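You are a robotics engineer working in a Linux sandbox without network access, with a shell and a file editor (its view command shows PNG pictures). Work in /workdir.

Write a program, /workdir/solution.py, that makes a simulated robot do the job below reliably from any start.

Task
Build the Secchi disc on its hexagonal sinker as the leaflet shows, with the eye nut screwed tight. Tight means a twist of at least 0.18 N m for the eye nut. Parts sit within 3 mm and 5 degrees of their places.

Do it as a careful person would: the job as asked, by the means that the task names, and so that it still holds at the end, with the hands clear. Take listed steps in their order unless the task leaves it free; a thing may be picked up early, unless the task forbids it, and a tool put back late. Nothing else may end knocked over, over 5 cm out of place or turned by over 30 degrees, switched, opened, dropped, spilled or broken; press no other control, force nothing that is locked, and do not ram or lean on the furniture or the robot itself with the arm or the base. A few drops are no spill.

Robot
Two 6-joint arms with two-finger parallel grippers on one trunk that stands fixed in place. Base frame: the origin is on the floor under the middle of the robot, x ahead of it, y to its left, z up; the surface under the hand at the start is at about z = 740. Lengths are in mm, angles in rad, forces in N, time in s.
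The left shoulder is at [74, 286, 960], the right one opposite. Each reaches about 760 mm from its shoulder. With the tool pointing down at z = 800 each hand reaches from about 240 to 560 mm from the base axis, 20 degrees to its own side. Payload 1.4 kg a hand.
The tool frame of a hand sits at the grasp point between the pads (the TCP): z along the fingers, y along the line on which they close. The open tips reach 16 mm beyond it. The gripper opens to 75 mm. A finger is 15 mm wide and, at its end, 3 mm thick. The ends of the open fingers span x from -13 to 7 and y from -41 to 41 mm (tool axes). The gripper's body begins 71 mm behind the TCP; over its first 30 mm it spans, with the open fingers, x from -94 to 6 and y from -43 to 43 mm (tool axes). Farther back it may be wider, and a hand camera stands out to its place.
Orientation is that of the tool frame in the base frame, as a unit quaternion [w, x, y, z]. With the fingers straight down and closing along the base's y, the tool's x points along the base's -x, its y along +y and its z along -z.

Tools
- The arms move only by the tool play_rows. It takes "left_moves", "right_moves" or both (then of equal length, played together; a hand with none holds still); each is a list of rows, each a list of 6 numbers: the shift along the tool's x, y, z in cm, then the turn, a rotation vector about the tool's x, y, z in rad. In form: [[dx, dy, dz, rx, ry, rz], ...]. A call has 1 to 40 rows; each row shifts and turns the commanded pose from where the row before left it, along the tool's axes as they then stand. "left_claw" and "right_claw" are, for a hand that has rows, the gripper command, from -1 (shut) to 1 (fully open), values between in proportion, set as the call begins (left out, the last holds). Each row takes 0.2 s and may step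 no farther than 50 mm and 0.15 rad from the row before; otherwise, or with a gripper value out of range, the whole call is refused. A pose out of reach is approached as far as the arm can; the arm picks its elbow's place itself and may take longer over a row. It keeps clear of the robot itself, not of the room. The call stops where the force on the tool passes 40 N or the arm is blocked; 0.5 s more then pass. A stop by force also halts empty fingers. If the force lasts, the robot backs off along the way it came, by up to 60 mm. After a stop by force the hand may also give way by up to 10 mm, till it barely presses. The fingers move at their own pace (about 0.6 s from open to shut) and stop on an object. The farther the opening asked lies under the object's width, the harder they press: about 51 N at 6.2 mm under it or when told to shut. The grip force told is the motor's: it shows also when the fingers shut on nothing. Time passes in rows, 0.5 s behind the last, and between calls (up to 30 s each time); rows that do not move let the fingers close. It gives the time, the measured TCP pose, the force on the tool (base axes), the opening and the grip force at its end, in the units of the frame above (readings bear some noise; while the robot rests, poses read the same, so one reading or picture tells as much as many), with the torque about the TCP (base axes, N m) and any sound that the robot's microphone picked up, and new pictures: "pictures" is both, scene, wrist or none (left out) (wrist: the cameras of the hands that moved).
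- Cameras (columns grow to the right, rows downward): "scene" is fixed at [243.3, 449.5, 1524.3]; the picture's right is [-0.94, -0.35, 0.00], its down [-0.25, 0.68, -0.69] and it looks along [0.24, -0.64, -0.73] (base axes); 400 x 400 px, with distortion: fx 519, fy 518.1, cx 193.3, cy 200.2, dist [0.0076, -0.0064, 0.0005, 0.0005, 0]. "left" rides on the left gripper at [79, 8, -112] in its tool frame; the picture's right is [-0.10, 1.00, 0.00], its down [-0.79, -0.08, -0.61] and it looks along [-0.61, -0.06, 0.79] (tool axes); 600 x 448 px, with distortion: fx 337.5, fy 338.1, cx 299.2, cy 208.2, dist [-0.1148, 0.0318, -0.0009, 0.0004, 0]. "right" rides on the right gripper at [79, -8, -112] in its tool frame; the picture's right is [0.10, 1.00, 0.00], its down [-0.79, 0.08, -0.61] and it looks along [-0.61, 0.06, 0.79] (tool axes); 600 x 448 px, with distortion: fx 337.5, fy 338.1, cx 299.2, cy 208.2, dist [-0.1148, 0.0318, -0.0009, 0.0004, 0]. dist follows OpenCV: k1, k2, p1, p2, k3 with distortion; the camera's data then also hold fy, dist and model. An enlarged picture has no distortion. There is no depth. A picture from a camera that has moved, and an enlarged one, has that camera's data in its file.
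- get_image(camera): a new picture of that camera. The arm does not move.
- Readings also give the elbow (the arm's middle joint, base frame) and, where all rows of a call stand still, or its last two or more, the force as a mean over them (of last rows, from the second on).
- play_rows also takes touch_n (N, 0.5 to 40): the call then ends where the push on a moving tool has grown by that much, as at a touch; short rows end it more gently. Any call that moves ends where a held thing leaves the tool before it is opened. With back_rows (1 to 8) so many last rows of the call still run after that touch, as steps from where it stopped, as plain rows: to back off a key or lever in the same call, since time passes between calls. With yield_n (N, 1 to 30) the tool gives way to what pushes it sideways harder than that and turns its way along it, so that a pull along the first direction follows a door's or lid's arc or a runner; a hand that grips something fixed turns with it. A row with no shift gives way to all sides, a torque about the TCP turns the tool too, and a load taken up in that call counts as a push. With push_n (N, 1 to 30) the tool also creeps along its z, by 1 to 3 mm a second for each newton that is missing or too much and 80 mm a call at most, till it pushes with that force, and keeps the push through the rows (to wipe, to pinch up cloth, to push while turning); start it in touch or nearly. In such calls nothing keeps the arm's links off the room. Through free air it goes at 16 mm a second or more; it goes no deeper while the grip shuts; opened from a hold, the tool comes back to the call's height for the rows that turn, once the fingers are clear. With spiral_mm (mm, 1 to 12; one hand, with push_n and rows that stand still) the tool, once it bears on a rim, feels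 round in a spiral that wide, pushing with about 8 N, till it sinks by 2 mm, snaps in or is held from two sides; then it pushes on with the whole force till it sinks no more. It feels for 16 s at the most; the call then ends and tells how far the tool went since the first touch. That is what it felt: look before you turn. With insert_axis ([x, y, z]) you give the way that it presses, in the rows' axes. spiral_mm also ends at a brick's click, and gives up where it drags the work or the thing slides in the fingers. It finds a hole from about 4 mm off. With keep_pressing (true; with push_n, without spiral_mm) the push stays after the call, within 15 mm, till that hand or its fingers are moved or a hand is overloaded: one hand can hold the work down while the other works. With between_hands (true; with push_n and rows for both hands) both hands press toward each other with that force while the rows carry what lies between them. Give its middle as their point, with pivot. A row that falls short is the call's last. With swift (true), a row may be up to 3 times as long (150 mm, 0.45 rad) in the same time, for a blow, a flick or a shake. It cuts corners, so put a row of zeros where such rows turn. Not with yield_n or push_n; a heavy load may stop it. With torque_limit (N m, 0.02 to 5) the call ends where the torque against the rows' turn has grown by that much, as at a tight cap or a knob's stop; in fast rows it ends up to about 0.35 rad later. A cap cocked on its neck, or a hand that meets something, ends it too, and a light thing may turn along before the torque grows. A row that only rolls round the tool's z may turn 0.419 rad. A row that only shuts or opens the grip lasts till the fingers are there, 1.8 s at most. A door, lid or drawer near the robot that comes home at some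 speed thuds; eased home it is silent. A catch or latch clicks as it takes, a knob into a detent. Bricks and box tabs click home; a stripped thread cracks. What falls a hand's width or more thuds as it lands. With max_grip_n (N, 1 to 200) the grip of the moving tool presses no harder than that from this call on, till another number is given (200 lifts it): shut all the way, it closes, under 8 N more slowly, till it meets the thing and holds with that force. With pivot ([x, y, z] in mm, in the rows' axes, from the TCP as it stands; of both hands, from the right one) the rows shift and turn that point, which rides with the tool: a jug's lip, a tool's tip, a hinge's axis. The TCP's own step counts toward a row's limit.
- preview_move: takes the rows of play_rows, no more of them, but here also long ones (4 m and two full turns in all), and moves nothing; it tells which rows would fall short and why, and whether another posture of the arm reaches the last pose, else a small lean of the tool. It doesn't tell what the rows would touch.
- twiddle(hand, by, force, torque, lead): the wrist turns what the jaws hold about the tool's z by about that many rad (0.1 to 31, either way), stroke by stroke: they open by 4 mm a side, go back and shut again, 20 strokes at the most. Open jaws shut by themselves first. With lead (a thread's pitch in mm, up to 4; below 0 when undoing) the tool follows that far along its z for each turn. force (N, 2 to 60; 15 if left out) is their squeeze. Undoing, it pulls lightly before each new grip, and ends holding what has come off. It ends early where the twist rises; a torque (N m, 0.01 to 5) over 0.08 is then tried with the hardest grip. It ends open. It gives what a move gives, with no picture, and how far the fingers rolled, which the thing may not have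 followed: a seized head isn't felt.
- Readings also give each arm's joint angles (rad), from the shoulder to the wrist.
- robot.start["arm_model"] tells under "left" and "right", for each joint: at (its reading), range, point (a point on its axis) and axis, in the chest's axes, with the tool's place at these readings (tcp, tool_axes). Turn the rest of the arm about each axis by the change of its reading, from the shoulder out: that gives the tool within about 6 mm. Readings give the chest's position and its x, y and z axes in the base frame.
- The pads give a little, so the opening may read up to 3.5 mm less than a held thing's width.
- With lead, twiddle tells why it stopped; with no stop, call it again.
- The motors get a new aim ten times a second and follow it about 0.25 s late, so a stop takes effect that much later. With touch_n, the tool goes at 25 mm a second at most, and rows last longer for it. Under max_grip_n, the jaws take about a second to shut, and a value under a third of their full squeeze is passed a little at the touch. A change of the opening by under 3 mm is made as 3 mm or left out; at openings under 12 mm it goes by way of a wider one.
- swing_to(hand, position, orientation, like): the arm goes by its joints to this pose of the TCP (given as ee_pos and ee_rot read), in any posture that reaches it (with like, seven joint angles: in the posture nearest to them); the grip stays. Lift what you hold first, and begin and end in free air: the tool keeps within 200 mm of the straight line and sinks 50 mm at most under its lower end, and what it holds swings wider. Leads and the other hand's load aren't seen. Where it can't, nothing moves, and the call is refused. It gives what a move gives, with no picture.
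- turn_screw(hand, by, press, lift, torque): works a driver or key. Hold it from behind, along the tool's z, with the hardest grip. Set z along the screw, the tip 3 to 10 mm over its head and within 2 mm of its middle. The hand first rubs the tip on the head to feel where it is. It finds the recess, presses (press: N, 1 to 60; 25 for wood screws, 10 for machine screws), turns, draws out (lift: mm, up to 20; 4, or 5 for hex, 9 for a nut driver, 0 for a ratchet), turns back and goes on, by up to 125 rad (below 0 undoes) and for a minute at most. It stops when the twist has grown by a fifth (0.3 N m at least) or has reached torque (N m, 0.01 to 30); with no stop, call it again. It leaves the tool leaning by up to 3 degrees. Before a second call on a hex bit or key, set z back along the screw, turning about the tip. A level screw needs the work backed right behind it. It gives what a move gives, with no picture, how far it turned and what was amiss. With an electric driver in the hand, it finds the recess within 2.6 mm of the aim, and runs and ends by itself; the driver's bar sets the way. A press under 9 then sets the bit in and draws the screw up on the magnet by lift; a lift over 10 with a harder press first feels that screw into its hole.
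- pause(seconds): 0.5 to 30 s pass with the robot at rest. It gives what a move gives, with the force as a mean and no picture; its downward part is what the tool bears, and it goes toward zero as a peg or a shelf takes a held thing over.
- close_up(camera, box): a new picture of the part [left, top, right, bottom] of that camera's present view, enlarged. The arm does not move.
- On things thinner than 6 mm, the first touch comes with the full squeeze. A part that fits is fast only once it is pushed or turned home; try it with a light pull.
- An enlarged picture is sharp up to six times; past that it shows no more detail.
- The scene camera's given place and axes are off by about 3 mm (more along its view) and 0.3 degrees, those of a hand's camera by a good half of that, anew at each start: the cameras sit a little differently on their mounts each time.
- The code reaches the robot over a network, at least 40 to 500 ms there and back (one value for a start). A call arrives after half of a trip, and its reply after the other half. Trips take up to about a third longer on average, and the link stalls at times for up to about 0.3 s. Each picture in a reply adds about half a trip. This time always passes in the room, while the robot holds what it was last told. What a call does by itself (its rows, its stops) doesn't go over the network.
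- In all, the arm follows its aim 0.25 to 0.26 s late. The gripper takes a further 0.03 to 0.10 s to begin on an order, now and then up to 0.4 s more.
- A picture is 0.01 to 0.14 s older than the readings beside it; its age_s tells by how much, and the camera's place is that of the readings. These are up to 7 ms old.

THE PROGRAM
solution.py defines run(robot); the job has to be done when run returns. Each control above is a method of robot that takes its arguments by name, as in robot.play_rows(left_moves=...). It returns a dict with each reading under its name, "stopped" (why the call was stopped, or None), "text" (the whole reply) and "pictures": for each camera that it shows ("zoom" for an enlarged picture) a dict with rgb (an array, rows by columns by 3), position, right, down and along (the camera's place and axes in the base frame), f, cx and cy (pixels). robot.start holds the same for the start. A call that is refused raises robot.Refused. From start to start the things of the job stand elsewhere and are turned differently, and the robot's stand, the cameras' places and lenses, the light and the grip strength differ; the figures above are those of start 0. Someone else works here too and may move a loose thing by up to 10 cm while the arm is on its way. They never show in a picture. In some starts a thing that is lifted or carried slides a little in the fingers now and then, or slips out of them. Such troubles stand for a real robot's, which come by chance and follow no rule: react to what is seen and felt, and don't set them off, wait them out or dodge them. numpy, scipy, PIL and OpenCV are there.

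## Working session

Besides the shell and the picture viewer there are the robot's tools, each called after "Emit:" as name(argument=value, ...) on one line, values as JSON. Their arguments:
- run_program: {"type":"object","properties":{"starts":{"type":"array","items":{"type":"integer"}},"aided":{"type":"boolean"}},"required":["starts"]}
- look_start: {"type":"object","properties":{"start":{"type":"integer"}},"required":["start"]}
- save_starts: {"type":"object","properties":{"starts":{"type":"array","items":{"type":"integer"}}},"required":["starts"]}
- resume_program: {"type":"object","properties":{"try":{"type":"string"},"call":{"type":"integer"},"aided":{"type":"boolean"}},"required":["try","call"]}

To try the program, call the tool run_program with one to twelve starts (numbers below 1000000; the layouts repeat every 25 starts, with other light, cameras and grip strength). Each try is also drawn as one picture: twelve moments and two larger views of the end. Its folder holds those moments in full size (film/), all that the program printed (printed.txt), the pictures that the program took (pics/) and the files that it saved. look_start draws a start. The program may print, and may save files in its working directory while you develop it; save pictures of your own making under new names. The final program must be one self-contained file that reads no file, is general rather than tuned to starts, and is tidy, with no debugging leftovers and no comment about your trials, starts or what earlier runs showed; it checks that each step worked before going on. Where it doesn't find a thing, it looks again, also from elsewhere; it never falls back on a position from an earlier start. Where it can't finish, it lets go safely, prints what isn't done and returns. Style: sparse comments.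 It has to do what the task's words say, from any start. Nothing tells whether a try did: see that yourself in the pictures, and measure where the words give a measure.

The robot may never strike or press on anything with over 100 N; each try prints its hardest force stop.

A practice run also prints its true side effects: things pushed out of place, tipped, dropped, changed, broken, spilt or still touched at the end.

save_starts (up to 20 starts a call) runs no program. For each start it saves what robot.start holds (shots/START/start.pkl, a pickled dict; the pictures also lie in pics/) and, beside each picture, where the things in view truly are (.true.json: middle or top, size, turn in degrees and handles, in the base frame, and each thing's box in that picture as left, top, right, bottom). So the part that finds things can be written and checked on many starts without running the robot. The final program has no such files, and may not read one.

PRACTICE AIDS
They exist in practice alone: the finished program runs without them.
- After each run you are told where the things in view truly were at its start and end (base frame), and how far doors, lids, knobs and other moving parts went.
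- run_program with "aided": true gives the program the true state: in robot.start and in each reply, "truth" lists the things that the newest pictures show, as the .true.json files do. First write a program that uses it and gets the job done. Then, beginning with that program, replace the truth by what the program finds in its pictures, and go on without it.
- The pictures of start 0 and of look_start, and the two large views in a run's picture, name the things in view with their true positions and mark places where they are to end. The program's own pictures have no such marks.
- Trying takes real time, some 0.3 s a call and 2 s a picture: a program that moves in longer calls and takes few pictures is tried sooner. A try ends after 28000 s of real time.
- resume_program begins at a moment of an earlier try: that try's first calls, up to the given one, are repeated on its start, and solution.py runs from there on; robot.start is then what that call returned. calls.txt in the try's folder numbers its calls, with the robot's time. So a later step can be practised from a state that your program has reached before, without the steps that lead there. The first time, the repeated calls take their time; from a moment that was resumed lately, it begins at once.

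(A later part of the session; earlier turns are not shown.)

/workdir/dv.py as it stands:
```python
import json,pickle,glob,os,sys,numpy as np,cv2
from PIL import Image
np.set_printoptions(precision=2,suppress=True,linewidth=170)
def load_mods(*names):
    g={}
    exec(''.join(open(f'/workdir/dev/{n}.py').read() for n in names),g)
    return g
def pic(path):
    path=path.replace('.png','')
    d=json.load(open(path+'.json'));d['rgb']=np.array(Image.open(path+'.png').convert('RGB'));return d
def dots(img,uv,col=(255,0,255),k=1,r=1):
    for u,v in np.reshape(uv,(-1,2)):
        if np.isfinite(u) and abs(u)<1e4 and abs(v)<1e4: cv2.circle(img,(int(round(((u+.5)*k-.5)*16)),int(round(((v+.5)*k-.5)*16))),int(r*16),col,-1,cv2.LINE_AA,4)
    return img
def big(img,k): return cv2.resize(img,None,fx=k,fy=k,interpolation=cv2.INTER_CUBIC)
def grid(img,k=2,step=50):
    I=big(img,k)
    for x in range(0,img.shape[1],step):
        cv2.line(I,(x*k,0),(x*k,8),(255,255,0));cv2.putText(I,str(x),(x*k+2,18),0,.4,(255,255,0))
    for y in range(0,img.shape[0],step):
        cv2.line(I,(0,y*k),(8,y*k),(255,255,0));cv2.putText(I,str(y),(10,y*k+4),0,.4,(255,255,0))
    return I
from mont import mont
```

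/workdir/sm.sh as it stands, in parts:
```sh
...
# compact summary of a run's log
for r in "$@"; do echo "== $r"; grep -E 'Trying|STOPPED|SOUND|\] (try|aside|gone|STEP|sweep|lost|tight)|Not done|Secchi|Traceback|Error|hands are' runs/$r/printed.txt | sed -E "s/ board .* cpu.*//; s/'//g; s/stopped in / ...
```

```bash
cd /workdir && rm -rf old/dev5 && cp -r dev old/dev5 && for r in runs/024_*; do r=${r#runs/}; echo "$r: $(grep -E '\] (try|held)' runs/$r/printed.txt | awk '/held/{n=$3} /try/{ if(n!=p){printf " %s:",n; p=n}; printf " %d", $NF+0.5}' | tr -d ']')"; grep -E 'Trying|SOUND|gone' runs/$r/printed.txt | cut -c1-140; done
```

```text
024_start132:  cushion: 82 disc: 78 cushion: 88 82 collar: 81 eye: 84
[82] gone cushion ERR [ 0.8  0.4 54.7] yaw -145.0 tilt 0
Trying again: the left hand was stopped on its way
Trying again: the eye nut is not where it was
Trying again: the eye nut is not where it was
Trying again: the eye nut is not in the fingers as it should be
Trying again: the eye nut cannot be set down there
Trying again: the eye nut cannot be set down there
Trying again: the eye nut cannot be set down there
Trying again: the eye nut cannot be set down there
Trying again: the eye nut cannot be set down there
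Trying again: the eye nut cannot be set down there
Trying again: the eye nut cannot be set down there
Trying again: the eye nut cannot be set down there
Trying again: the eye nut is not where it was
Trying again: the right hand was stopped on its way
024_start142:  cushion: 79 disc: 81 cushion: 83 79 collar: 79 eye: 84
Trying again: the collar slipped out
Trying again: the eye nut keeps moving
Trying again: the eye nut keeps moving
024_start143:  cushion: 80 disc: 0 78 cushion: 78 collar: 80 eye: 83
024_start144:  cushion: 80 disc: 79 cushion: 84 80 collar: 0 eye: 83
[24] gone cushion ERR [ 56.1 -35.6  -1.2] yaw 28.0 tilt 0
024_start147:  cushion: 78 disc: 80 cushion: 0 80 collar: 81 eye: 83
024_start151:  cushion: 79 disc: 80 cushion: 80 collar: 80 eye: 82
024_start153:  cushion: 81 disc: 84 81 cushion: 80 collar: 83 80 eye: 83
Trying again: the collar is not where it was
024_start154:  cushion: 0 disc: 80 cushion: 80 collar: 80 eye: 83
[20] gone cushion ERR [-52.5 -30.9   0.5] yaw -175.0 tilt 0
Trying again: the right hand was stopped on its way
024_start162:  cushion: 88 92 81 disc: 78 cushion: 87 84 76 collar: 79 eye: 83
024_start173:  cushion: 81 disc: 81 cushion: 80 collar: 85 0 eye: 83
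[68] gone cushion ERR [ 0.7  0.4 43.7] yaw 136.0 tilt 0
```

```bash
cd /workdir && for r in runs/024_* runs/020_*; do echo "$r: $(grep -E 'measure disc' $r/printed.txt | tail -1 | sed -E 's/.*\] (-?[0-9.]+) ERR.*yaw (-?[0-9.]+).*/est \1 true \2/') | $(grep -E '\] turn' $r/printed.txt | tail -14 | awk '$5>0.22{printf "%s/%s/%s ", $3,$4,$5}')"; done
```

```text
runs/024_start132: est 1.6 true -89.0 | 1.43/12/0.3 1.4/22/0.38 1.37/27/0.4 1.34/32/0.36 1.31/37/0.45 1.28/42/0.44 1.25/47/0.39 1.22/52/0.38 1.19/57/0.34 1.16/62/0.4 1.13/67/0.55 
runs/024_start142: est 1.3 true -89.0 | 1.33/12/0.32 1.3/22/0.35 1.27/27/0.4 1.24/32/0.43 1.21/37/0.39 1.18/42/0.48 1.15/47/0.58 
runs/024_start143: est 1.4 true -89.0 | 1.3/12/0.69 
runs/024_start144: est 1.0 true -89.0 | -1.48/12/0.45 -1.51/22/0.35 -1.54/27/0.36 -1.57/32/0.41 -1.6/37/0.58 
runs/024_start147: est 1.1 true -89.0 | 0.38/12/0.42 0.35/22/0.46 0.32/27/0.49 0.29/32/0.53 
runs/024_start151: est 1.6 true -88.0 | 0.18/12/0.52 
runs/024_start153: est 1.6 true -88.0 | -1.48/12/0.4 -1.51/22/0.4 -1.54/27/0.45 -1.57/32/0.44 -1.6/37/0.5 
runs/024_start154: est 1.8 true -88.0 | 1.38/12/0.45 1.35/22/0.53 
runs/024_start162: est 1.7 true -88.0 | -1.38/12/0.43 -1.41/22/0.4 -1.44/27/0.5 
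runs/024_start173: est 1.3 true -89.0 | 1.21/12/0.6 
runs/020_start128: est 1.5 true -89.0 | 0.27/12/0.49 0.24/22/0.58 
runs/020_start129: est 1.4 true -88.0 | 1.37/12/0.53 
runs/020_start136: est 1.3 true -89.0 | 0.26/12/0.42 0.23/22/0.53 
runs/020_start158: est 1.5 true -88.0 | 1.24/12/0.33 1.21/22/0.43 1.18/27/0.45 1.15/32/0.42 1.12/37/0.52 
```

```bash
cd /workdir && grep -E 'Trying|STOPPED|SOUND|\] (aside|gone|STEP|grasp|gap|spot|held eye|measure eye)' runs/024_start132/printed.txt | sed -E "s/ board .* cpu.*//; s/'//g; s/stopped in //; s/; the commanded.*//; s/ +/ /g; s/cushion, disc, cushion, collar/4/; s/array//g" | awk -F'[][]' '$2>250 || /Trying/' | cut -c1-175 | head -90
```

```text
Trying again: the left hand was stopped on its way
[269] STEP [cushion, disc, cushion]
[269] grasp collar right 40.2 [-167.97 91.18 10.6 ] -0.0 0.49 44.0
[273] grasp collar right 41.9 [-167.88 90.31 11.12] -0.0 0.48 44.0
[287] gap 27.9 25.5 [ 0.21 0.06 -0.39] [ 0.2 -0.1 0.9]
[337] STEP [4]
[337] grasp eye nut right 7.1 [ -94.31 -229.75 17.72] 0.43 0.5 22.9
[341] measure eye nut 0.86 115 [ -82.78 -238.27 0.96] [-0.38 -0.82 -0.42] -20.9 ERR [ 0.7 0.1 -0.3] yaw -21.0 tilt 114
[341] grasp eye nut right 7.9 [ -94.03 -230.54 17.48] 0.49 0.5 22.9
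[345] measure eye nut 0.83 105 [ -82.8 -238.1 0.72] [-0.38 -0.82 -0.43] -20.5 ERR [ 0.7 0.2 -0.5] yaw -21.0 tilt 114
[352] measure eye nut 0.82 95 [ -81.09 -236.9 0.94] [-0.37 -0.83 -0.42] -20.1 ERR [ 0.3 1.5 -0.3] yaw -21.0 tilt 113
[363] measure eye nut 0.82 97 [ -80.45 -236.64 1.63] [-0.36 -0.83 -0.42] -18.7 ERR [0.9 1.8 0.3] yaw -19.0 tilt 114
[372] measure eye nut 0.49 96 [ -77.14 -240.52 5.86] [-0.33 -0.9 -0.27] -18.9 ERR [-1. -0.7 1.6] yaw -14.0 tilt 107
Trying again: the eye nut is not where it was
[373] STEP [4]
[377] spot eye nut (0.74, 124, ([ -79.62, -238.24, 0.81]), ([-0.35, -0.85, -0.39]), ERR [ 0.7 0.3 -0.6] yaw -18.0 tilt 114)
[378] spot eye nut (0.27, 86, ([199.56, 318.9 , -2.07]), ([ 0.75, -0.61, -0.26]), ERR [272.7 555.8 -4.4] yaw -18.0 tilt 114)
[381] spot eye nut (0.21, 96, ([234.81, 331.87, -1.21]), ([ 0.96, -0.17, -0.2 ]), ERR [306.5 566. -3.9] yaw -18.0 tilt 114)
[382] spot eye nut (0.72, 122, ([ -79.17, -237.86, 0.7 ]), ([-0.35, -0.85, -0.4 ]), ERR [ 1.1 0.7 -0.7] yaw -18.0 tilt 114)
[387] spot eye nut (0.79, 119, ([ -79.73, -238.63, 0.2 ]), ([-0.35, -0.85, -0.39]), ERR [ 0.5 -0.1 -1.3] yaw -18.0 tilt 114)
[387] grasp eye nut right 6.6 [ -91.32 -231.22 16.33] 0.53 0.5 22.9
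[391] measure eye nut 0.83 115 [ -79.61 -238.8 0.9 ] [-0.33 -0.84 -0.42] -17.8 ERR [ 0.5 -0.3 -0.3] yaw -18.0 tilt 114
[391] grasp eye nut right 7.9 [ -91.34 -231.69 17.26] 0.55 0.5 22.9
[395] measure eye nut 0.77 106 [ -80.02 -238.86 1.25] [-0.33 -0.85 -0.41] -17.9 ERR [ 0.2 -0.3 -0.1] yaw -18.0 tilt 114
[401] measure eye nut 0.84 96 [ -79.72 -238.09 0.91] [-0.34 -0.85 -0.42] -17.6 ERR [ 0.5 0.4 -0.4] yaw -18.0 tilt 114
[412] measure eye nut 0.83 88 [ -74.21 -237.96 2.23] [-0.38 -0.83 -0.41] -20.5 ERR [0.3 0.4 0.9] yaw -21.0 tilt 114
[422] measure eye nut 0.83 95 [ -70.34 -238.23 1.77] [-0.36 -0.84 -0.41] -17.2 ERR [1. 0.2 0.4] yaw -18.0 tilt 113
Trying again: the eye nut is not where it was
[423] STEP [4]
[423] grasp eye nut right 9.2 [ -81.72 -231.27 18.8 ] 0.54 0.5 22.9
[426] measure eye nut 0.83 120 [ -71.75 -239.19 2.02] [-0.36 -0.84 -0.4 ] -19.2 ERR [ 0.6 -0.7 0.6] yaw -19.0 tilt 114
[426] grasp eye nut right 8.4 [ -83.24 -231.69 18.28] 0.52 0.5 22.9
[431] measure eye nut 0.83 101 [ -72.03 -239.6 2.2 ] [-0.36 -0.85 -0.39] -19.3 ERR [ 0.3 -1.1 0.7] yaw -19.0 tilt 114
[435] measure eye nut 0.83 97 [ -70.88 -238.75 1.31] [-0.34 -0.84 -0.42] -18.4 ERR [ 1.4 -0.3 0. ] yaw -19.0 tilt 114
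[447] measure eye nut 0.83 79 [ -68.37 -239.5 4.86] [-0.41 -0.87 -0.27] -13.6 ERR [0.3 0.1 0.6] yaw -14.0 tilt 106
[457] measure eye nut 0.8 95 [ -70.02 -239.89 1.6 ] [-0.38 -0.84 -0.38] -17.0 ERR [ 0.4 0.6 -0.9] yaw -18.0 tilt 111
[470] measure eye nut 0.79 92 [ -69.66 -239.64 3.1 ] [-0.39 -0.86 -0.34] -15.5 ERR [0.9 0.9 0.3] yaw -17.0 tilt 109
[471] gap 10.0 28.5 [ 3.16 -1.94 1.9 ] [0.9 0.3 2.3]
[474] held eye nut 0.21 57 [ 5.9 -9.03 17.47] [ 0.87 -0.46 -0.17] 7.3 [ -70.18 -237.75 48.31] ERR [ 0.4 -2. 5.1] yaw -5.0 tilt 112
Trying again: the eye nut is not in the fingers as it should be
[475] STEP [4]
[484] aside eye nut [ -58.44 -305.76 13.51] [-0.88 -0.39 -0.26] [ 6.11 -0.61 10.77] ERR [-0.7 -2.2 6.2] yaw -56.0 tilt 107
Trying again: the eye nut cannot be set down there
[486] STEP [4]
[495] aside eye nut [ -8.9 -305.62 13.46] [-0.88 -0.39 -0.27] [ 5.63 -0.54 10.93] ERR [-0.2 -3.1 6.2] yaw -56.0 tilt 107
Trying again: the eye nut cannot be set down there
[497] STEP [4]
[506] aside eye nut [ -4.76 -357.63 13.19] [-0.92 -0.29 -0.27] [ 9.65 -2.46 10.74] ERR [ 0.2 -2.7 6. ] yaw -63.0 tilt 107
Trying again: the eye nut cannot be set down there
[508] STEP [4]
[516] aside eye nut [ 39.54 -355.73 13.43] [-0.92 -0.31 -0.25] [ 4.3 -0.69 11.24] ERR [ 0.5 -1.7 6.1] yaw -64.0 tilt 105
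Trying again: the eye nut cannot be set down there
[517] STEP [4]
[526] aside eye nut [ 39.51 -305.38 13.25] [-0.87 -0.41 -0.26] [ 4.17 -0.36 11. ] ERR [ 0.2 -1.7 5.9] yaw -58.0 tilt 105
Trying again: the eye nut cannot be set down there
[528] STEP [4]
[537] aside eye nut [ -55.83 -358.31 13.15] [-0.92 -0.27 -0.26] [ 8.71 -2.97 10.82] ERR [-0.8 -1.5 5.9] yaw -68.0 tilt 105
Trying again: the eye nut cannot be set down there
[539] STEP [4]
[548] aside eye nut [-106.31 -357.36 12.22] [-0.93 -0.25 -0.26] [ 8.32 -2.17 10.27] ERR [-0.2 -2.7 5.9] yaw -79.0 tilt 99
Trying again: the eye nut cannot be set down there
[549] STEP [4]
[559] aside eye nut [-112.29 -306.31 8.88] [-0.89 -0.39 -0.25] [ 2.56 -1.19 7. ] ERR [ 1.5 -0.7 5.5] yaw -82.0 tilt 86
Trying again: the eye nut cannot be set down there
[560] STEP [4]
[571] aside eye nut [-159.03 -280.78 7.35] [-0.85 -0.47 -0.25] [ 5.64 -0.57 5.43] ERR [0.5 1.3 5. ] yaw -74.0 tilt 89
[575] measure eye nut 0.85 123 [-164.18 -277.09 -1.11] [-0.89 -0.37 -0.26] -69.5 ERR [ 0.6 -0.7 -0.4] yaw -69.0 tilt 104
[575] STEP [4]
[575] grasp eye nut right 10.0 [-167.82 -291.16 10.53] 0.12 0.5 22.9
[578] measure eye nut 0.76 121 [-163.99 -277.14 -1.34] [-0.89 -0.37 -0.26] -69.1 ERR [ 0.8 -0.7 -0.7] yaw -69.0 tilt 104
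[578] grasp eye nut right 10.6 [-167.53 -291.23 10.2 ] 0.13 0.5 22.9
[583] measure eye nut 0.81 97 [-163.99 -277.22 -1.03] [-0.9 -0.37 -0.24] -69.1 ERR [ 0.8 -0.8 -0.4] yaw -69.0 tilt 104
[600] measure eye nut 0.86 82 [-163.41 -276.91 -0.77] [-0.92 -0.34 -0.2 ] -68.1 ERR [-1.4 0.3 -0.5] yaw -68.0 tilt 103
[618] measure eye nut 0.24 60 [-113.41 -230.6 -0.2 ] [ 0.33 0.92 -0.22] 158.5 ERR [24.5 35.4 -1.8] yaw -67.0 tilt 90
Trying again: the eye nut is not where it was
[621] STEP [4]
[625] spot eye nut (0.26, 90, ([175.89, 253.62, 22.12]), ([ 0.09, -0. , 1. ]), ERR [341.3 525.6 14.7] yaw -67.0 tilt 104)
[626] spot eye nut (0.71, 118, ([-171.63, -275.21, -0.39]), ([-0.88, -0.4 , -0.27]), ERR [ 0.1 -0.6 0.4] yaw -67.0 tilt 104)
[627] spot eye nut (0.34, 97, ([ -97.54, -188.09, 15.53]), ([-0. , 0.98, 0.22]), ERR [68.5 77.6 13.1] yaw -67.0 tilt 104)
[630] spot eye nut (0.23, 96, ([217.28, 343.67, -1.21]), ([-0.38, 0.89, -0.26]), ERR [385.7 609.9 -0.5] yaw -67.0 tilt 104)
[635] spot eye nut (0.72, 71, ([-171.91, -274.7 , -0.53]), ([-0.88, -0.4 , -0.25]), ERR [-0.2 -0.1 0.1] yaw -67.0 tilt 104)
[635] grasp eye nut right 8.8 [-170.66 -289.15 11.39] 0.46 0.5 22.9
[639] measure eye nut 0.7 120 [-171.19 -275.09 -1.68] [-0.88 -0.39 -0.26] -67.7 ERR [ 0.6 -0.6 -1. ] yaw -67.0 tilt 104
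[639] grasp eye nut right 10.7 [-170.22 -289.53 10.63] 0.44 0.5 22.9
[643] measure eye nut 0.69 104 [-172.01 -275.68 -0.74] [-0.89 -0.4 -0.23] -67.1 ERR [-0.2 -1.1 -0.2] yaw -67.0 tilt 104
[652] measure eye nut 0.82 80 [-170.76 -276.05 -0.34] [-0.9 -0.37 -0.23] -66.6 ERR [-0.9 -0.7 0.2] yaw -67.0 tilt 104
[653] gap 10.3 28.3 [-0.88 1.46 -2.13] [-1. 0.6 2.5]
[655] held eye nut 0.73 67 [ 0.26 12.09 11.53] [ 0.97 0.01 -0.23] 10.3 [-175.86 -275.81 42.17] ERR [-1. -0.5 1.8] yaw -68.0 tilt 105
[664] aside eye nut [-163.85 -305.42 -0.3 ] [-0.79 0.57 -0.25] [ 1.07 -0.4 0.54] ERR [-0.7 -0.1 0.3] yaw -125.0 tilt 104
[668] measure eye nut 0.82 118 [-161.86 -305.03 -0.78] [-0.78 0.57 -0.25] -124.8 ERR [ 1.2 -0.7 -0.2] yaw -125.0 tilt 104
```

```bash
cd /workdir && awk -F'[][]' '$2>=341 && $2<=363' runs/024_start132/printed.txt | cut -c1-150; awk -F'[][]' '$2>=583 && $2<=600' runs/024_start132/printed.txt | cut -c1-150; python3 kp.py 024_start132 345 352 363 372 470 474 583 600 618
```

```text
[341] measure eye nut 0.86 115 [ -82.78 -238.27    0.96] [-0.38 -0.82 -0.42] -20.9 ERR [ 0.7  0.1 -0.3] yaw -21.0 tilt 114
[341] grasp eye nut right 7.9 [ -94.03 -230.54   17.48] 0.49 0.5 22.9
[344] cal right 0 0.0 [ 0.05 -0.12 -0.19] [ 0.34 -0.62 -0.08] [0.72 0.88 0.46] 0.71 127.67563111430302
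[345] measure eye nut 0.83 105 [ -82.8  -238.1     0.72] [-0.38 -0.82 -0.43] -20.5 ERR [ 0.7  0.2 -0.5] yaw -21.0 tilt 114
[345] miss [ -0.61   0.37 -14.39] [1.3 2.2 1.4]
[349] down [ -92.75 -229.51    2.09] [-1.84 -3.94 -3.5 ] [-0.4 -0.9  1.2] 0.6 23.1
[350] down [ -92.55 -229.92    2.04] [-1.63 -3.3  -4.83] [ 0.3 -0.3  1.4] 1.9 23.1
[351] down [ -91.62 -230.72   -1.89] [-2.35 -2.02 -2.42] [ 0.4 -1.2  3.3] 0.0 23.1
[352] measure eye nut 0.82 95 [ -81.09 -236.9     0.94] [-0.37 -0.83 -0.42] -20.1 ERR [ 0.3  1.5 -0.3] yaw -21.0 tilt 113
[352] miss [2.9  1.14 3.2 ] [ 0.4 -1.2  3.3]
[356] down [ -86.57 -227.2     5.29] [-3.18 -3.58 -1.82] [0.3 0.5 1.6] 3.3 23.1
[357] down [ -87.51 -227.13    4.  ] [-4.4  -3.74 -3.64] [-0.2  0.   1. ] 5.0 23.1
[358] down [ -87.46 -227.71    3.63] [-5.94 -4.18 -5.77] [-2.2 -0.7  4.3] 7.1 23.1
[359] down [ -87.16 -227.95    3.55] [-7.98 -3.61 -8.11] [-1.4  0.1  4.5] 9.3 23.1
[360] down [ -81.57 -228.6     1.54] [-13.18  -2.91  -8.98] [-1.3  0.   3.5] 10.0 23.1
[361] down [ -80.67 -229.22   -0.04] [-14.08  -2.31 -10.37] [0.7 0.  3.4] 11.3 23.1
[363] measure eye nut 0.82 97 [ -80.45 -236.64    1.63] [-0.36 -0.83 -0.42] -18.7 ERR [0.9 1.8 0.3] yaw -19.0 tilt 114
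[363] miss [-1.16  3.13 -1.97] [-0.6 -0.4 -1.3]
[583] measure eye nut 0.81 97 [-163.99 -277.22   -1.03] [-0.9  -0.37 -0.24] -69.1 ERR [ 0.8 -0.8 -0.4] yaw -69.0 tilt 104
[583] miss [ -0.6   -0.68 -13.6 ] [2.  0.7 1.4]
[594] down [-162.3  -291.21   -2.12] [-22.01  -0.97 -13.66] [-0.5 -2.7  8.6] 2.6 21.1
[595] down [-162.3  -291.17   -2.02] [-23.69  -1.19 -16.81] [-2.3 -0.6  8.8] 5.7 21.1
[596] down [-162.26 -291.11   -2.04] [0. 0. 0.] [-1.5  0.2  8.4] 8.7 21.1
[597] down [-162.26 -291.11   -2.04] [ 0.    0.   -3.06] [-1.1 -1.   9.1] 11.7 21.1
[598] down [-162.33 -291.11   -2.45] [ 0.1  -0.2  -5.73] [-3.7 -1.4 15.5] 14.3 21.1
[600] measure eye nut 0.86 82 [-163.41 -276.91   -0.77] [-0.92 -0.34 -0.2 ] -68.1 ERR [-1.4  0.3 -0.5] yaw -68.0 tilt 103
[600] miss [-2.43  0.27 -4.38] [-3.7 -1.5 14. ]
```

View /workdir/m.png

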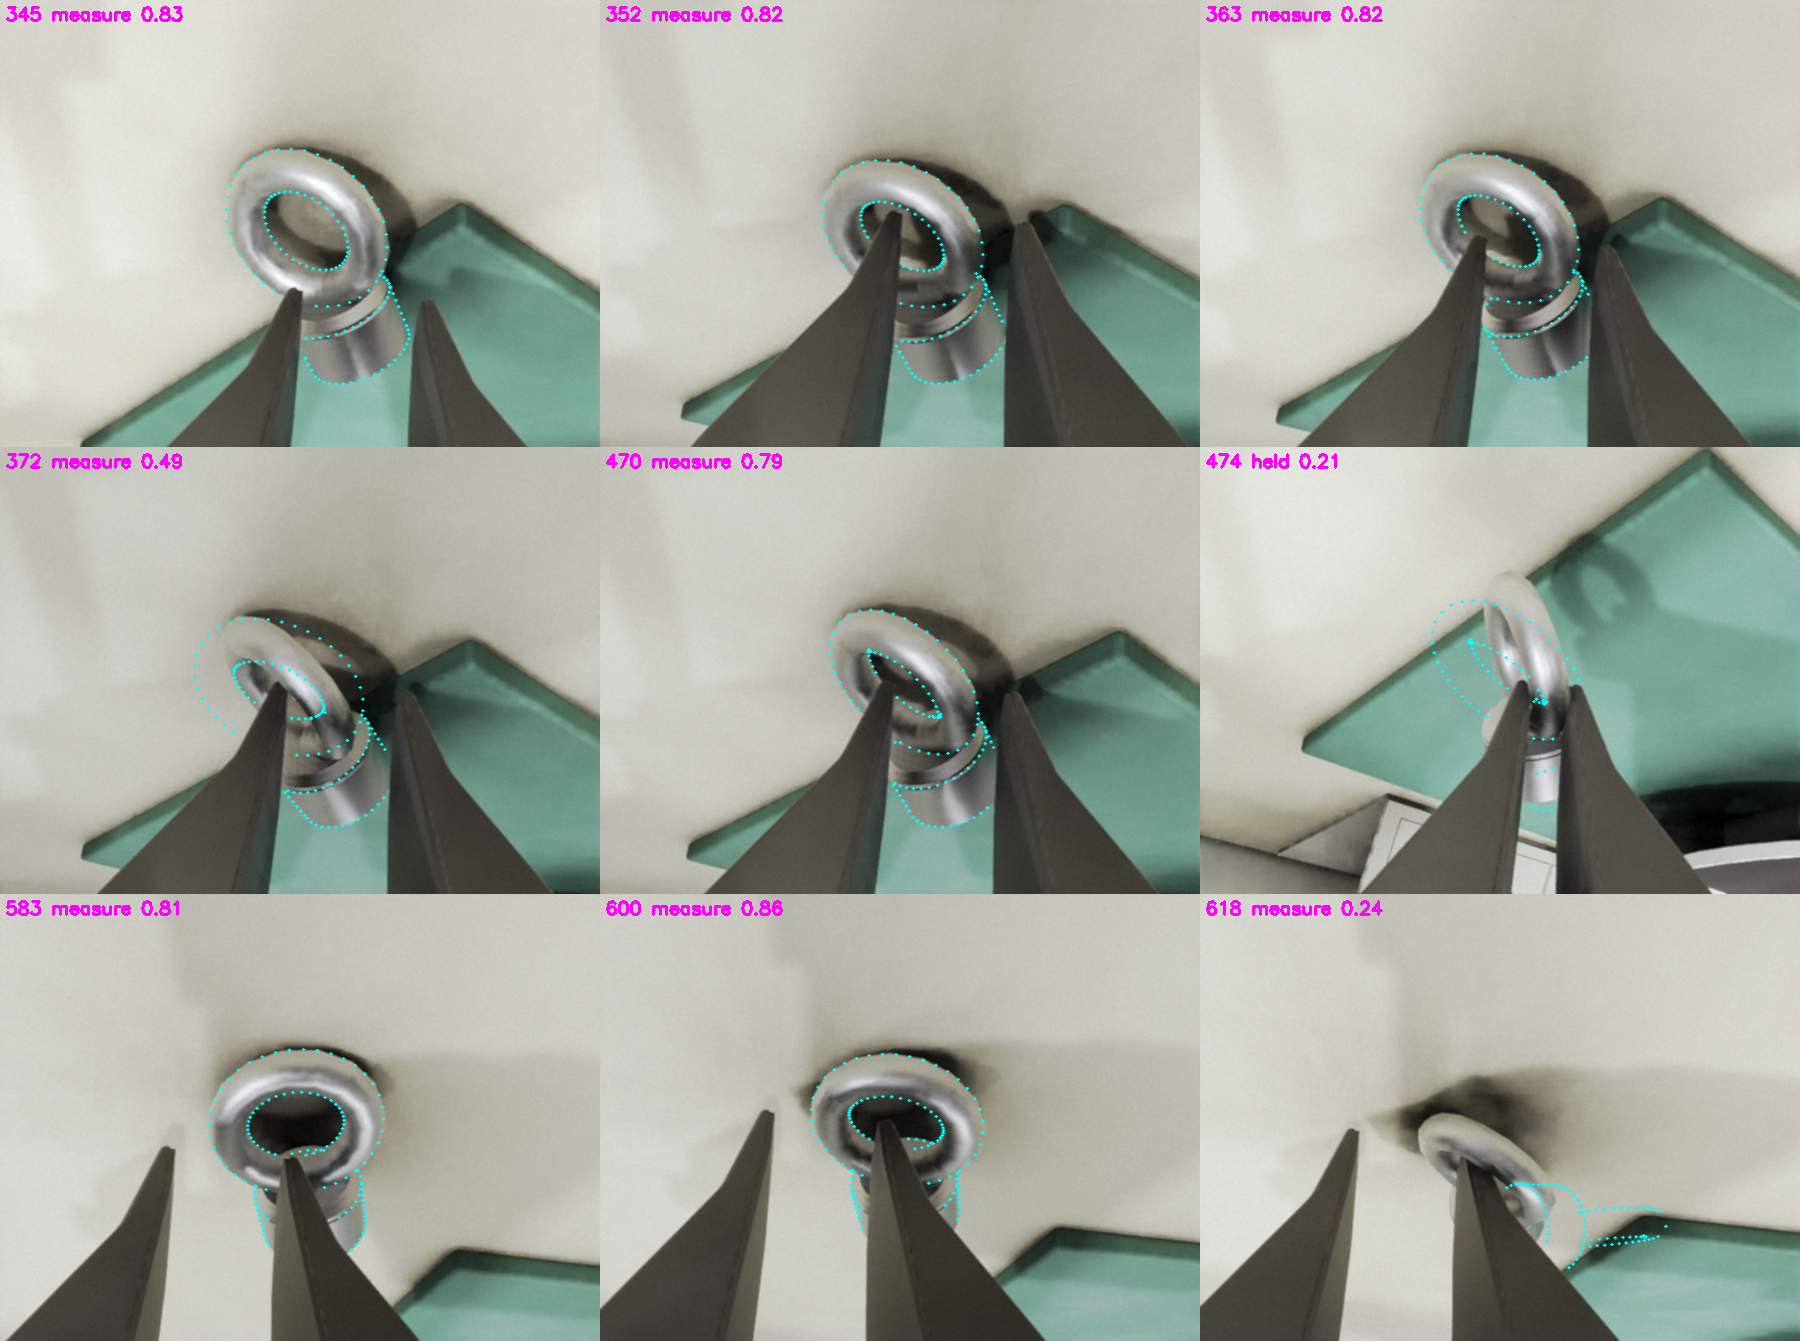

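```bash
cd /workdir && for r in 132 154; do grep -B3 -A1 'hand was stopped' runs/024_start$r/printed.txt | cut -c1-190; done; echo; grep -E 'Trying|\] (grasp eye|measure eye|STEP)' runs/024_start142/printed.txt | sed -E "s/ board .* cpu.*//; s/ +/ /g" | tail -42 | head -26 | cut -c1-130; echo; grep -B7 'slipped out' runs/024_start142/printed.txt | cut -c1-170; grep -B5 'is not where' runs/024_start153/printed.txt | cut -c1-170
```

```text
[139] held disc 0.67 95 [ 1.35  0.1  11.44] [-0.59 -0.   -0.8 ] 27.0 [ -0.2  210.17  68.91] ERR [0.8 0.2 0.9] yaw -90.0 tilt 0
[139] travel left [ -5.66   0.75 140.  ] 27.7 2
[140] STOPPED stopped in row 6 (left hand): the held thing left the tool; the commanded pose is now the measured one
Trying again: the left hand was stopped on its way
[143] STEP ['cushion'] board [492.0, 30.0, 757.0] -90.0 cpu 11
--
[729] held eye nut 0.85 113 [-0.72 -0.23  7.22] [-0.49  0.01 -0.87] 34.9 [-172.79 -314.35   65.04] ERR [ 1.2 -2.3 -0.5] yaw -175.0 tilt 1
[729] travel right [ -3.57  -2.11 141.96] 14.5 1
[730] STOPPED stopped in row 9 (right hand): the held thing left the tool; the commanded pose is now the measured one
Trying again: the right hand was stopped on its way
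[731] STEP ['cushion', 'disc', 'cushion', 'collar'] board [492.0, 30.0, 757.0] -90.0 cpu 37
[230] held collar 0.96 56 [ 2.13  0.16 12.17] [-0.49 -0.   -0.87] 28.7 [  30.09 -223.48   47.04] ERR [0.1 1.5 1. ] yaw 114.0 tilt 20
[230] travel right [ -3.44  -2.34 121.14] 15.6 2
[231] STOPPED stopped in row 5 (right hand): the held thing left the tool; the commanded pose is now the measured one
Trying again: the right hand was stopped on its way
[233] STEP ['cushion', 'disc', 'cushion'] board [492.0, 30.0, 757.0] -90.0 cpu 12

[292] measure eye nut 0.87 113 [-189.91 -204.04 -0.42] [-0.3 0.93 -0.22] -160.7 ERR [ 0. -0.1 0. ] yaw -162.0 tilt 104
[292] grasp eye nut right 22.4 [-194.16 -198.74 9.88] -1.06 0.75 49.5
[295] measure eye nut 0.88 113 [-189.9 -204.01 -0.4 ] [-0.3 0.93 -0.22] -160.7 ERR [ 0.1 -0. 0. ] yaw -162.0 tilt 104
[295] grasp eye nut right 22.6 [-194.14 -198.7 9.87] -1.07 0.75 49.5
[298] measure eye nut 0.87 113 [-190.04 -203.94 -0.34] [-0.3 0.93 -0.22] -160.7 ERR [-0.1 0. 0.1] yaw -162.0 tilt 104
[298] grasp eye nut right 22.7 [-194.28 -198.64 9.88] -1.06 0.75 49.5
[301] measure eye nut 0.87 113 [-189.97 -203.99 -0.38] [-0.3 0.93 -0.22] -160.7 ERR [-0. -0. 0.] yaw -162.0 tilt 104
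[301] grasp eye nut right 22.7 [-194.21 -198.68 9.86] -1.06 0.75 49.5
[304] measure eye nut 0.87 113 [-190.11 -203.92 -0.32] [-0.3 0.93 -0.22] -160.7 ERR [-0.1 0.1 0.1] yaw -162.0 tilt 104
Trying again: the eye nut keeps moving
[305] STEP ['cushion', 'disc', 'cushion', 'collar']
[305] grasp eye nut right 22.7 [-194.36 -198.62 9.92] -1.06 0.75 49.5
[308] measure eye nut 0.9 119 [-189.73 -204.4 -0.39] [-0.3 0.93 -0.22] -161.1 ERR [ 0.2 -0.4 0. ] yaw -162.0 tilt 104
[308] grasp eye nut right 22.8 [-193.92 -199.06 9.82] -1.07 0.75 49.5
[311] measure eye nut 0.87 118 [-189.73 -204.41 -0.44] [-0.3 0.93 -0.22] -161.1 ERR [ 0.2 -0.4 -0. ] yaw -162.0 tilt 104
[311] grasp eye nut right 22.9 [-193.9 -199.05 9.78] -1.07 0.75 49.5
[314] measure eye nut 0.87 118 [-189.75 -204.39 -0.5 ] [-0.3 0.93 -0.22] -161.1 ERR [ 0.2 -0.4 -0.1] yaw -162.0 tilt 104
[314] grasp eye nut right 22.8 [-193.92 -199.03 9.74] -1.07 0.75 49.5
[317] measure eye nut 0.89 118 [-189.65 -204.4 -0.49] [-0.29 0.93 -0.22] -161.1 ERR [ 0.3 -0.4 -0.1] yaw -162.0 tilt 104
[317] grasp eye nut right 22.5 [-193.84 -199.05 9.8 ] -1.07 0.75 49.5
[320] measure eye nut 0.89 118 [-189.76 -204.37 -0.49] [-0.3 0.93 -0.22] -161.1 ERR [ 0.2 -0.4 -0.1] yaw -162.0 tilt 104
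[320] grasp eye nut right 22.7 [-193.93 -199.02 9.77] -1.07 0.75 49.5
[323] measure eye nut 0.89 118 [-189.86 -204.29 -0.41] [-0.3 0.93 -0.22] -161.0 ERR [ 0.1 -0.3 0. ] yaw -162.0 tilt 104
Trying again: the eye nut keeps moving
[324] STEP ['cushion', 'disc', 'cushion', 'collar']
[324] grasp eye nut right 22.9 [-194.04 -198.94 9.79] -1.07 0.75 49.5

[195] down [  50.91 -239.12   -5.2 ] [ 0.33 -0.1  -1.24] [-5.9 -1.7  0.9] 0.0 44.1
[196] down [  52.4  -239.06   -4.55] [-0.34 -0.14 -3.18] [-1.5  0.2  0.9] 2.0 44.1
[197] down [  52.31 -239.48   -6.35] [-0.36 -0.11 -2.95] [ 1.2 -0.5  0.7] 1.7 44.1
[198] measure collar 0.92 76 [  54.22 -240.7    -2.66] [-0.01  0.    1.  ] 0.0 ERR [ 2.2 -0.7  1.3] yaw 96.0 tilt 0
[198] miss [0.36 0.07 0.2 ] [ 1.2 -0.5  0.7]
[199] gap 28.3 30.6 [ 0.44  0.37 -0.58] [-0.2 -0.1  1.4]
[200] STOPPED stopped in row 8 (right hand): the held thing left the tool; the commanded pose is now the measured one
Trying again: the collar slipped out
[245] cal right 0 0.0 [-0.09 -0.15  0.17] [0.2  0.57 0.68] [1.26 1.56 1.15] 0.88 46.78004216747293
[246] measure collar 0.98 80 [  62.62 -246.48   -3.4 ] [0.01 0.01 1.  ] 0.0 ERR [0.6 0.5 0.6] yaw -93.0 tilt 0
[246] grasp collar right 39.8 [  57.04 -247.35   10.04] 0.0 0.62 44.0
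[249] cal right 0 0.0 [-0.09 -0.01  0.1 ] [-0.28  0.36 -0.46] [0.87 0.92 0.58] 0.9 44.99384667655644
[250] measure collar 0.05 75 [  63.37 -246.47   -3.09] [0.02 0.01 1.  ] 0.0 ERR [102.4   1.5   0.9] yaw -94.0 tilt 0
Trying again: the collar is not where it was
```

```bash
cd /workdir && for r in runs/024_* runs/020_*; do echo "${r#runs/}: $(grep -E '\] (grasp|miss|gap|held)' $r/printed.txt | awk '/grasp/{g=$NF; n=substr($3,1,3); m=0} /miss/{m++} /gap/{printf " %s%s:%d",n,(g<30?"W":""),m-1; h=1} /held/{if(h&&n=="eye"){printf "(%s)",$5}; h=0}')"; done
```

```text
024_start132:  cus:2 col:1 dis:1 dis:1 cus:1 col:2 eyeW:4(0.21) eyeW:1(0.73) eye:2(0.9) eye:1(0.85) eyeW:1(0.75) eye:1(0.83) eye:1(0.87)
024_start142:  cus:1 dis:1 cus:1 col:1 col:1 eye:1(0.87) eye:1(0.89) eye:1(0.92)
024_start143:  cus:1 cus:1 col:1 dis:1 cus:1 col:1 eye:1(0.92) eye:1(0.88) eye:1(0.85)
024_start144:  cus:1 dis:1 cus:1 col:1 eyeW:1(0.9) eye:1(0.81) eye:1(0.91)
024_start147:  cus:1 cus:1 dis:1 cus:1 col:1 eye:1(0.77) eye:1(0.87)
024_start151:  cus:1 eyeW:2(0.86) dis:1 cus:1 col:1 eye:1(0.77) eye:1(0.9)
024_start153:  cus:3 eyeW:1(0.91) dis:2 cus:1 col:1 eye:1(0.84) eye:1(0.91)
024_start154:  cus:3 dis:1 cus:1 col:1 col:2 eyeW:1(0.87) eye:1(0.82) eye:1(0.93)
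024_start162:  cus:1 eyeW:1(0.94) dis:1 cus:1 col:1 eye:1(0.81) eye:1(0.88)
024_start173:  cus:1 eyeW:1(0.88) dis:1 cus:1 col:1 eye:1(0.79) eye:1(0.94)
020_start128:  cus:1 eyeW:1(0.86) dis:1 cus:1 col:1 eye:1(0.86) eyeW:1(0.83) eye:1(0.75) eyeW:1(0.84) eye:1(0.82) eyeW:1(0.83) eye:1(0.88) eye:1(0.81)
020_start129:  cus:1 cus:1 dis:1 cus:1 cus:1 col:1 eyeW:1(0.92) eyeW:1(0.89) eye:1(0.81) eye:1(0.91)
020_start136:  cus:1 cus:1 dis:1 cus:1 col:1 eyeW:1(0.94) eye:1(0.79) eye:1(0.88)
020_start158:  cus:1 dis:1 cus:1 col:1 eye:1(0.84) eye:1(0.86)
```

```bash
cd /workdir && ls && wc -l dev/*.py && cat mk.sh
```

```text
__pycache__
body.py
body2.py
body3.py
build.sh
dev
dims.py
dv.py
ed.py
f1.txt
f2.txt
fake.py
gt.py
gt32.pkl
gt57.pkl
gt7.pkl
ht.py
ht2.py
kin0.py
kp.py
lay.py
m.png
m_left.png
m_right.png
m_scene.png
mk.sh
mont.py
mt.py
nt.py
off.py
old
pics
reg.py
runs
shots
sm.sh
solution.py
sq.py
sq2.py
start0
t.py
t1.py
t2.py
t3.py
t4.py
tab.py
  224 dev/arm.py
  232 dev/bench.py
   72 dev/cam.py
   70 dev/dbg.py
  182 dev/fit.py
  461 dev/job.py
   98 dev/kin.py
  150 dev/parts.py
  213 dev/plan.py
  104 dev/shapes.py
 1806 total
#!/bin/bash
# mk.sh -> dev build ;  mk.sh resume RUNDIR CALL -> dev build with a checkpoint ; mk.sh final -> stripped build
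cd /workdir
M="kin cam fit shapes parts arm bench plan job"
if [ "$1" = final ]; then for m in $M; do cat dev/$m.py; done | grep -v '# dbg$' > solution.py
else for m in $M dbg; do cat dev/$m.py; done > solution.py; fi
if [ "$1" = resume ]; then python3 -c "
import pickle,base64;print('RESUME =',base64.b64encode(pickle.load(open('runs/$2/ck.pkl','rb'))[$3]))" >> solution.py; fi
python3 -c "import ast;ast.parse(open('solution.py').read())"
```

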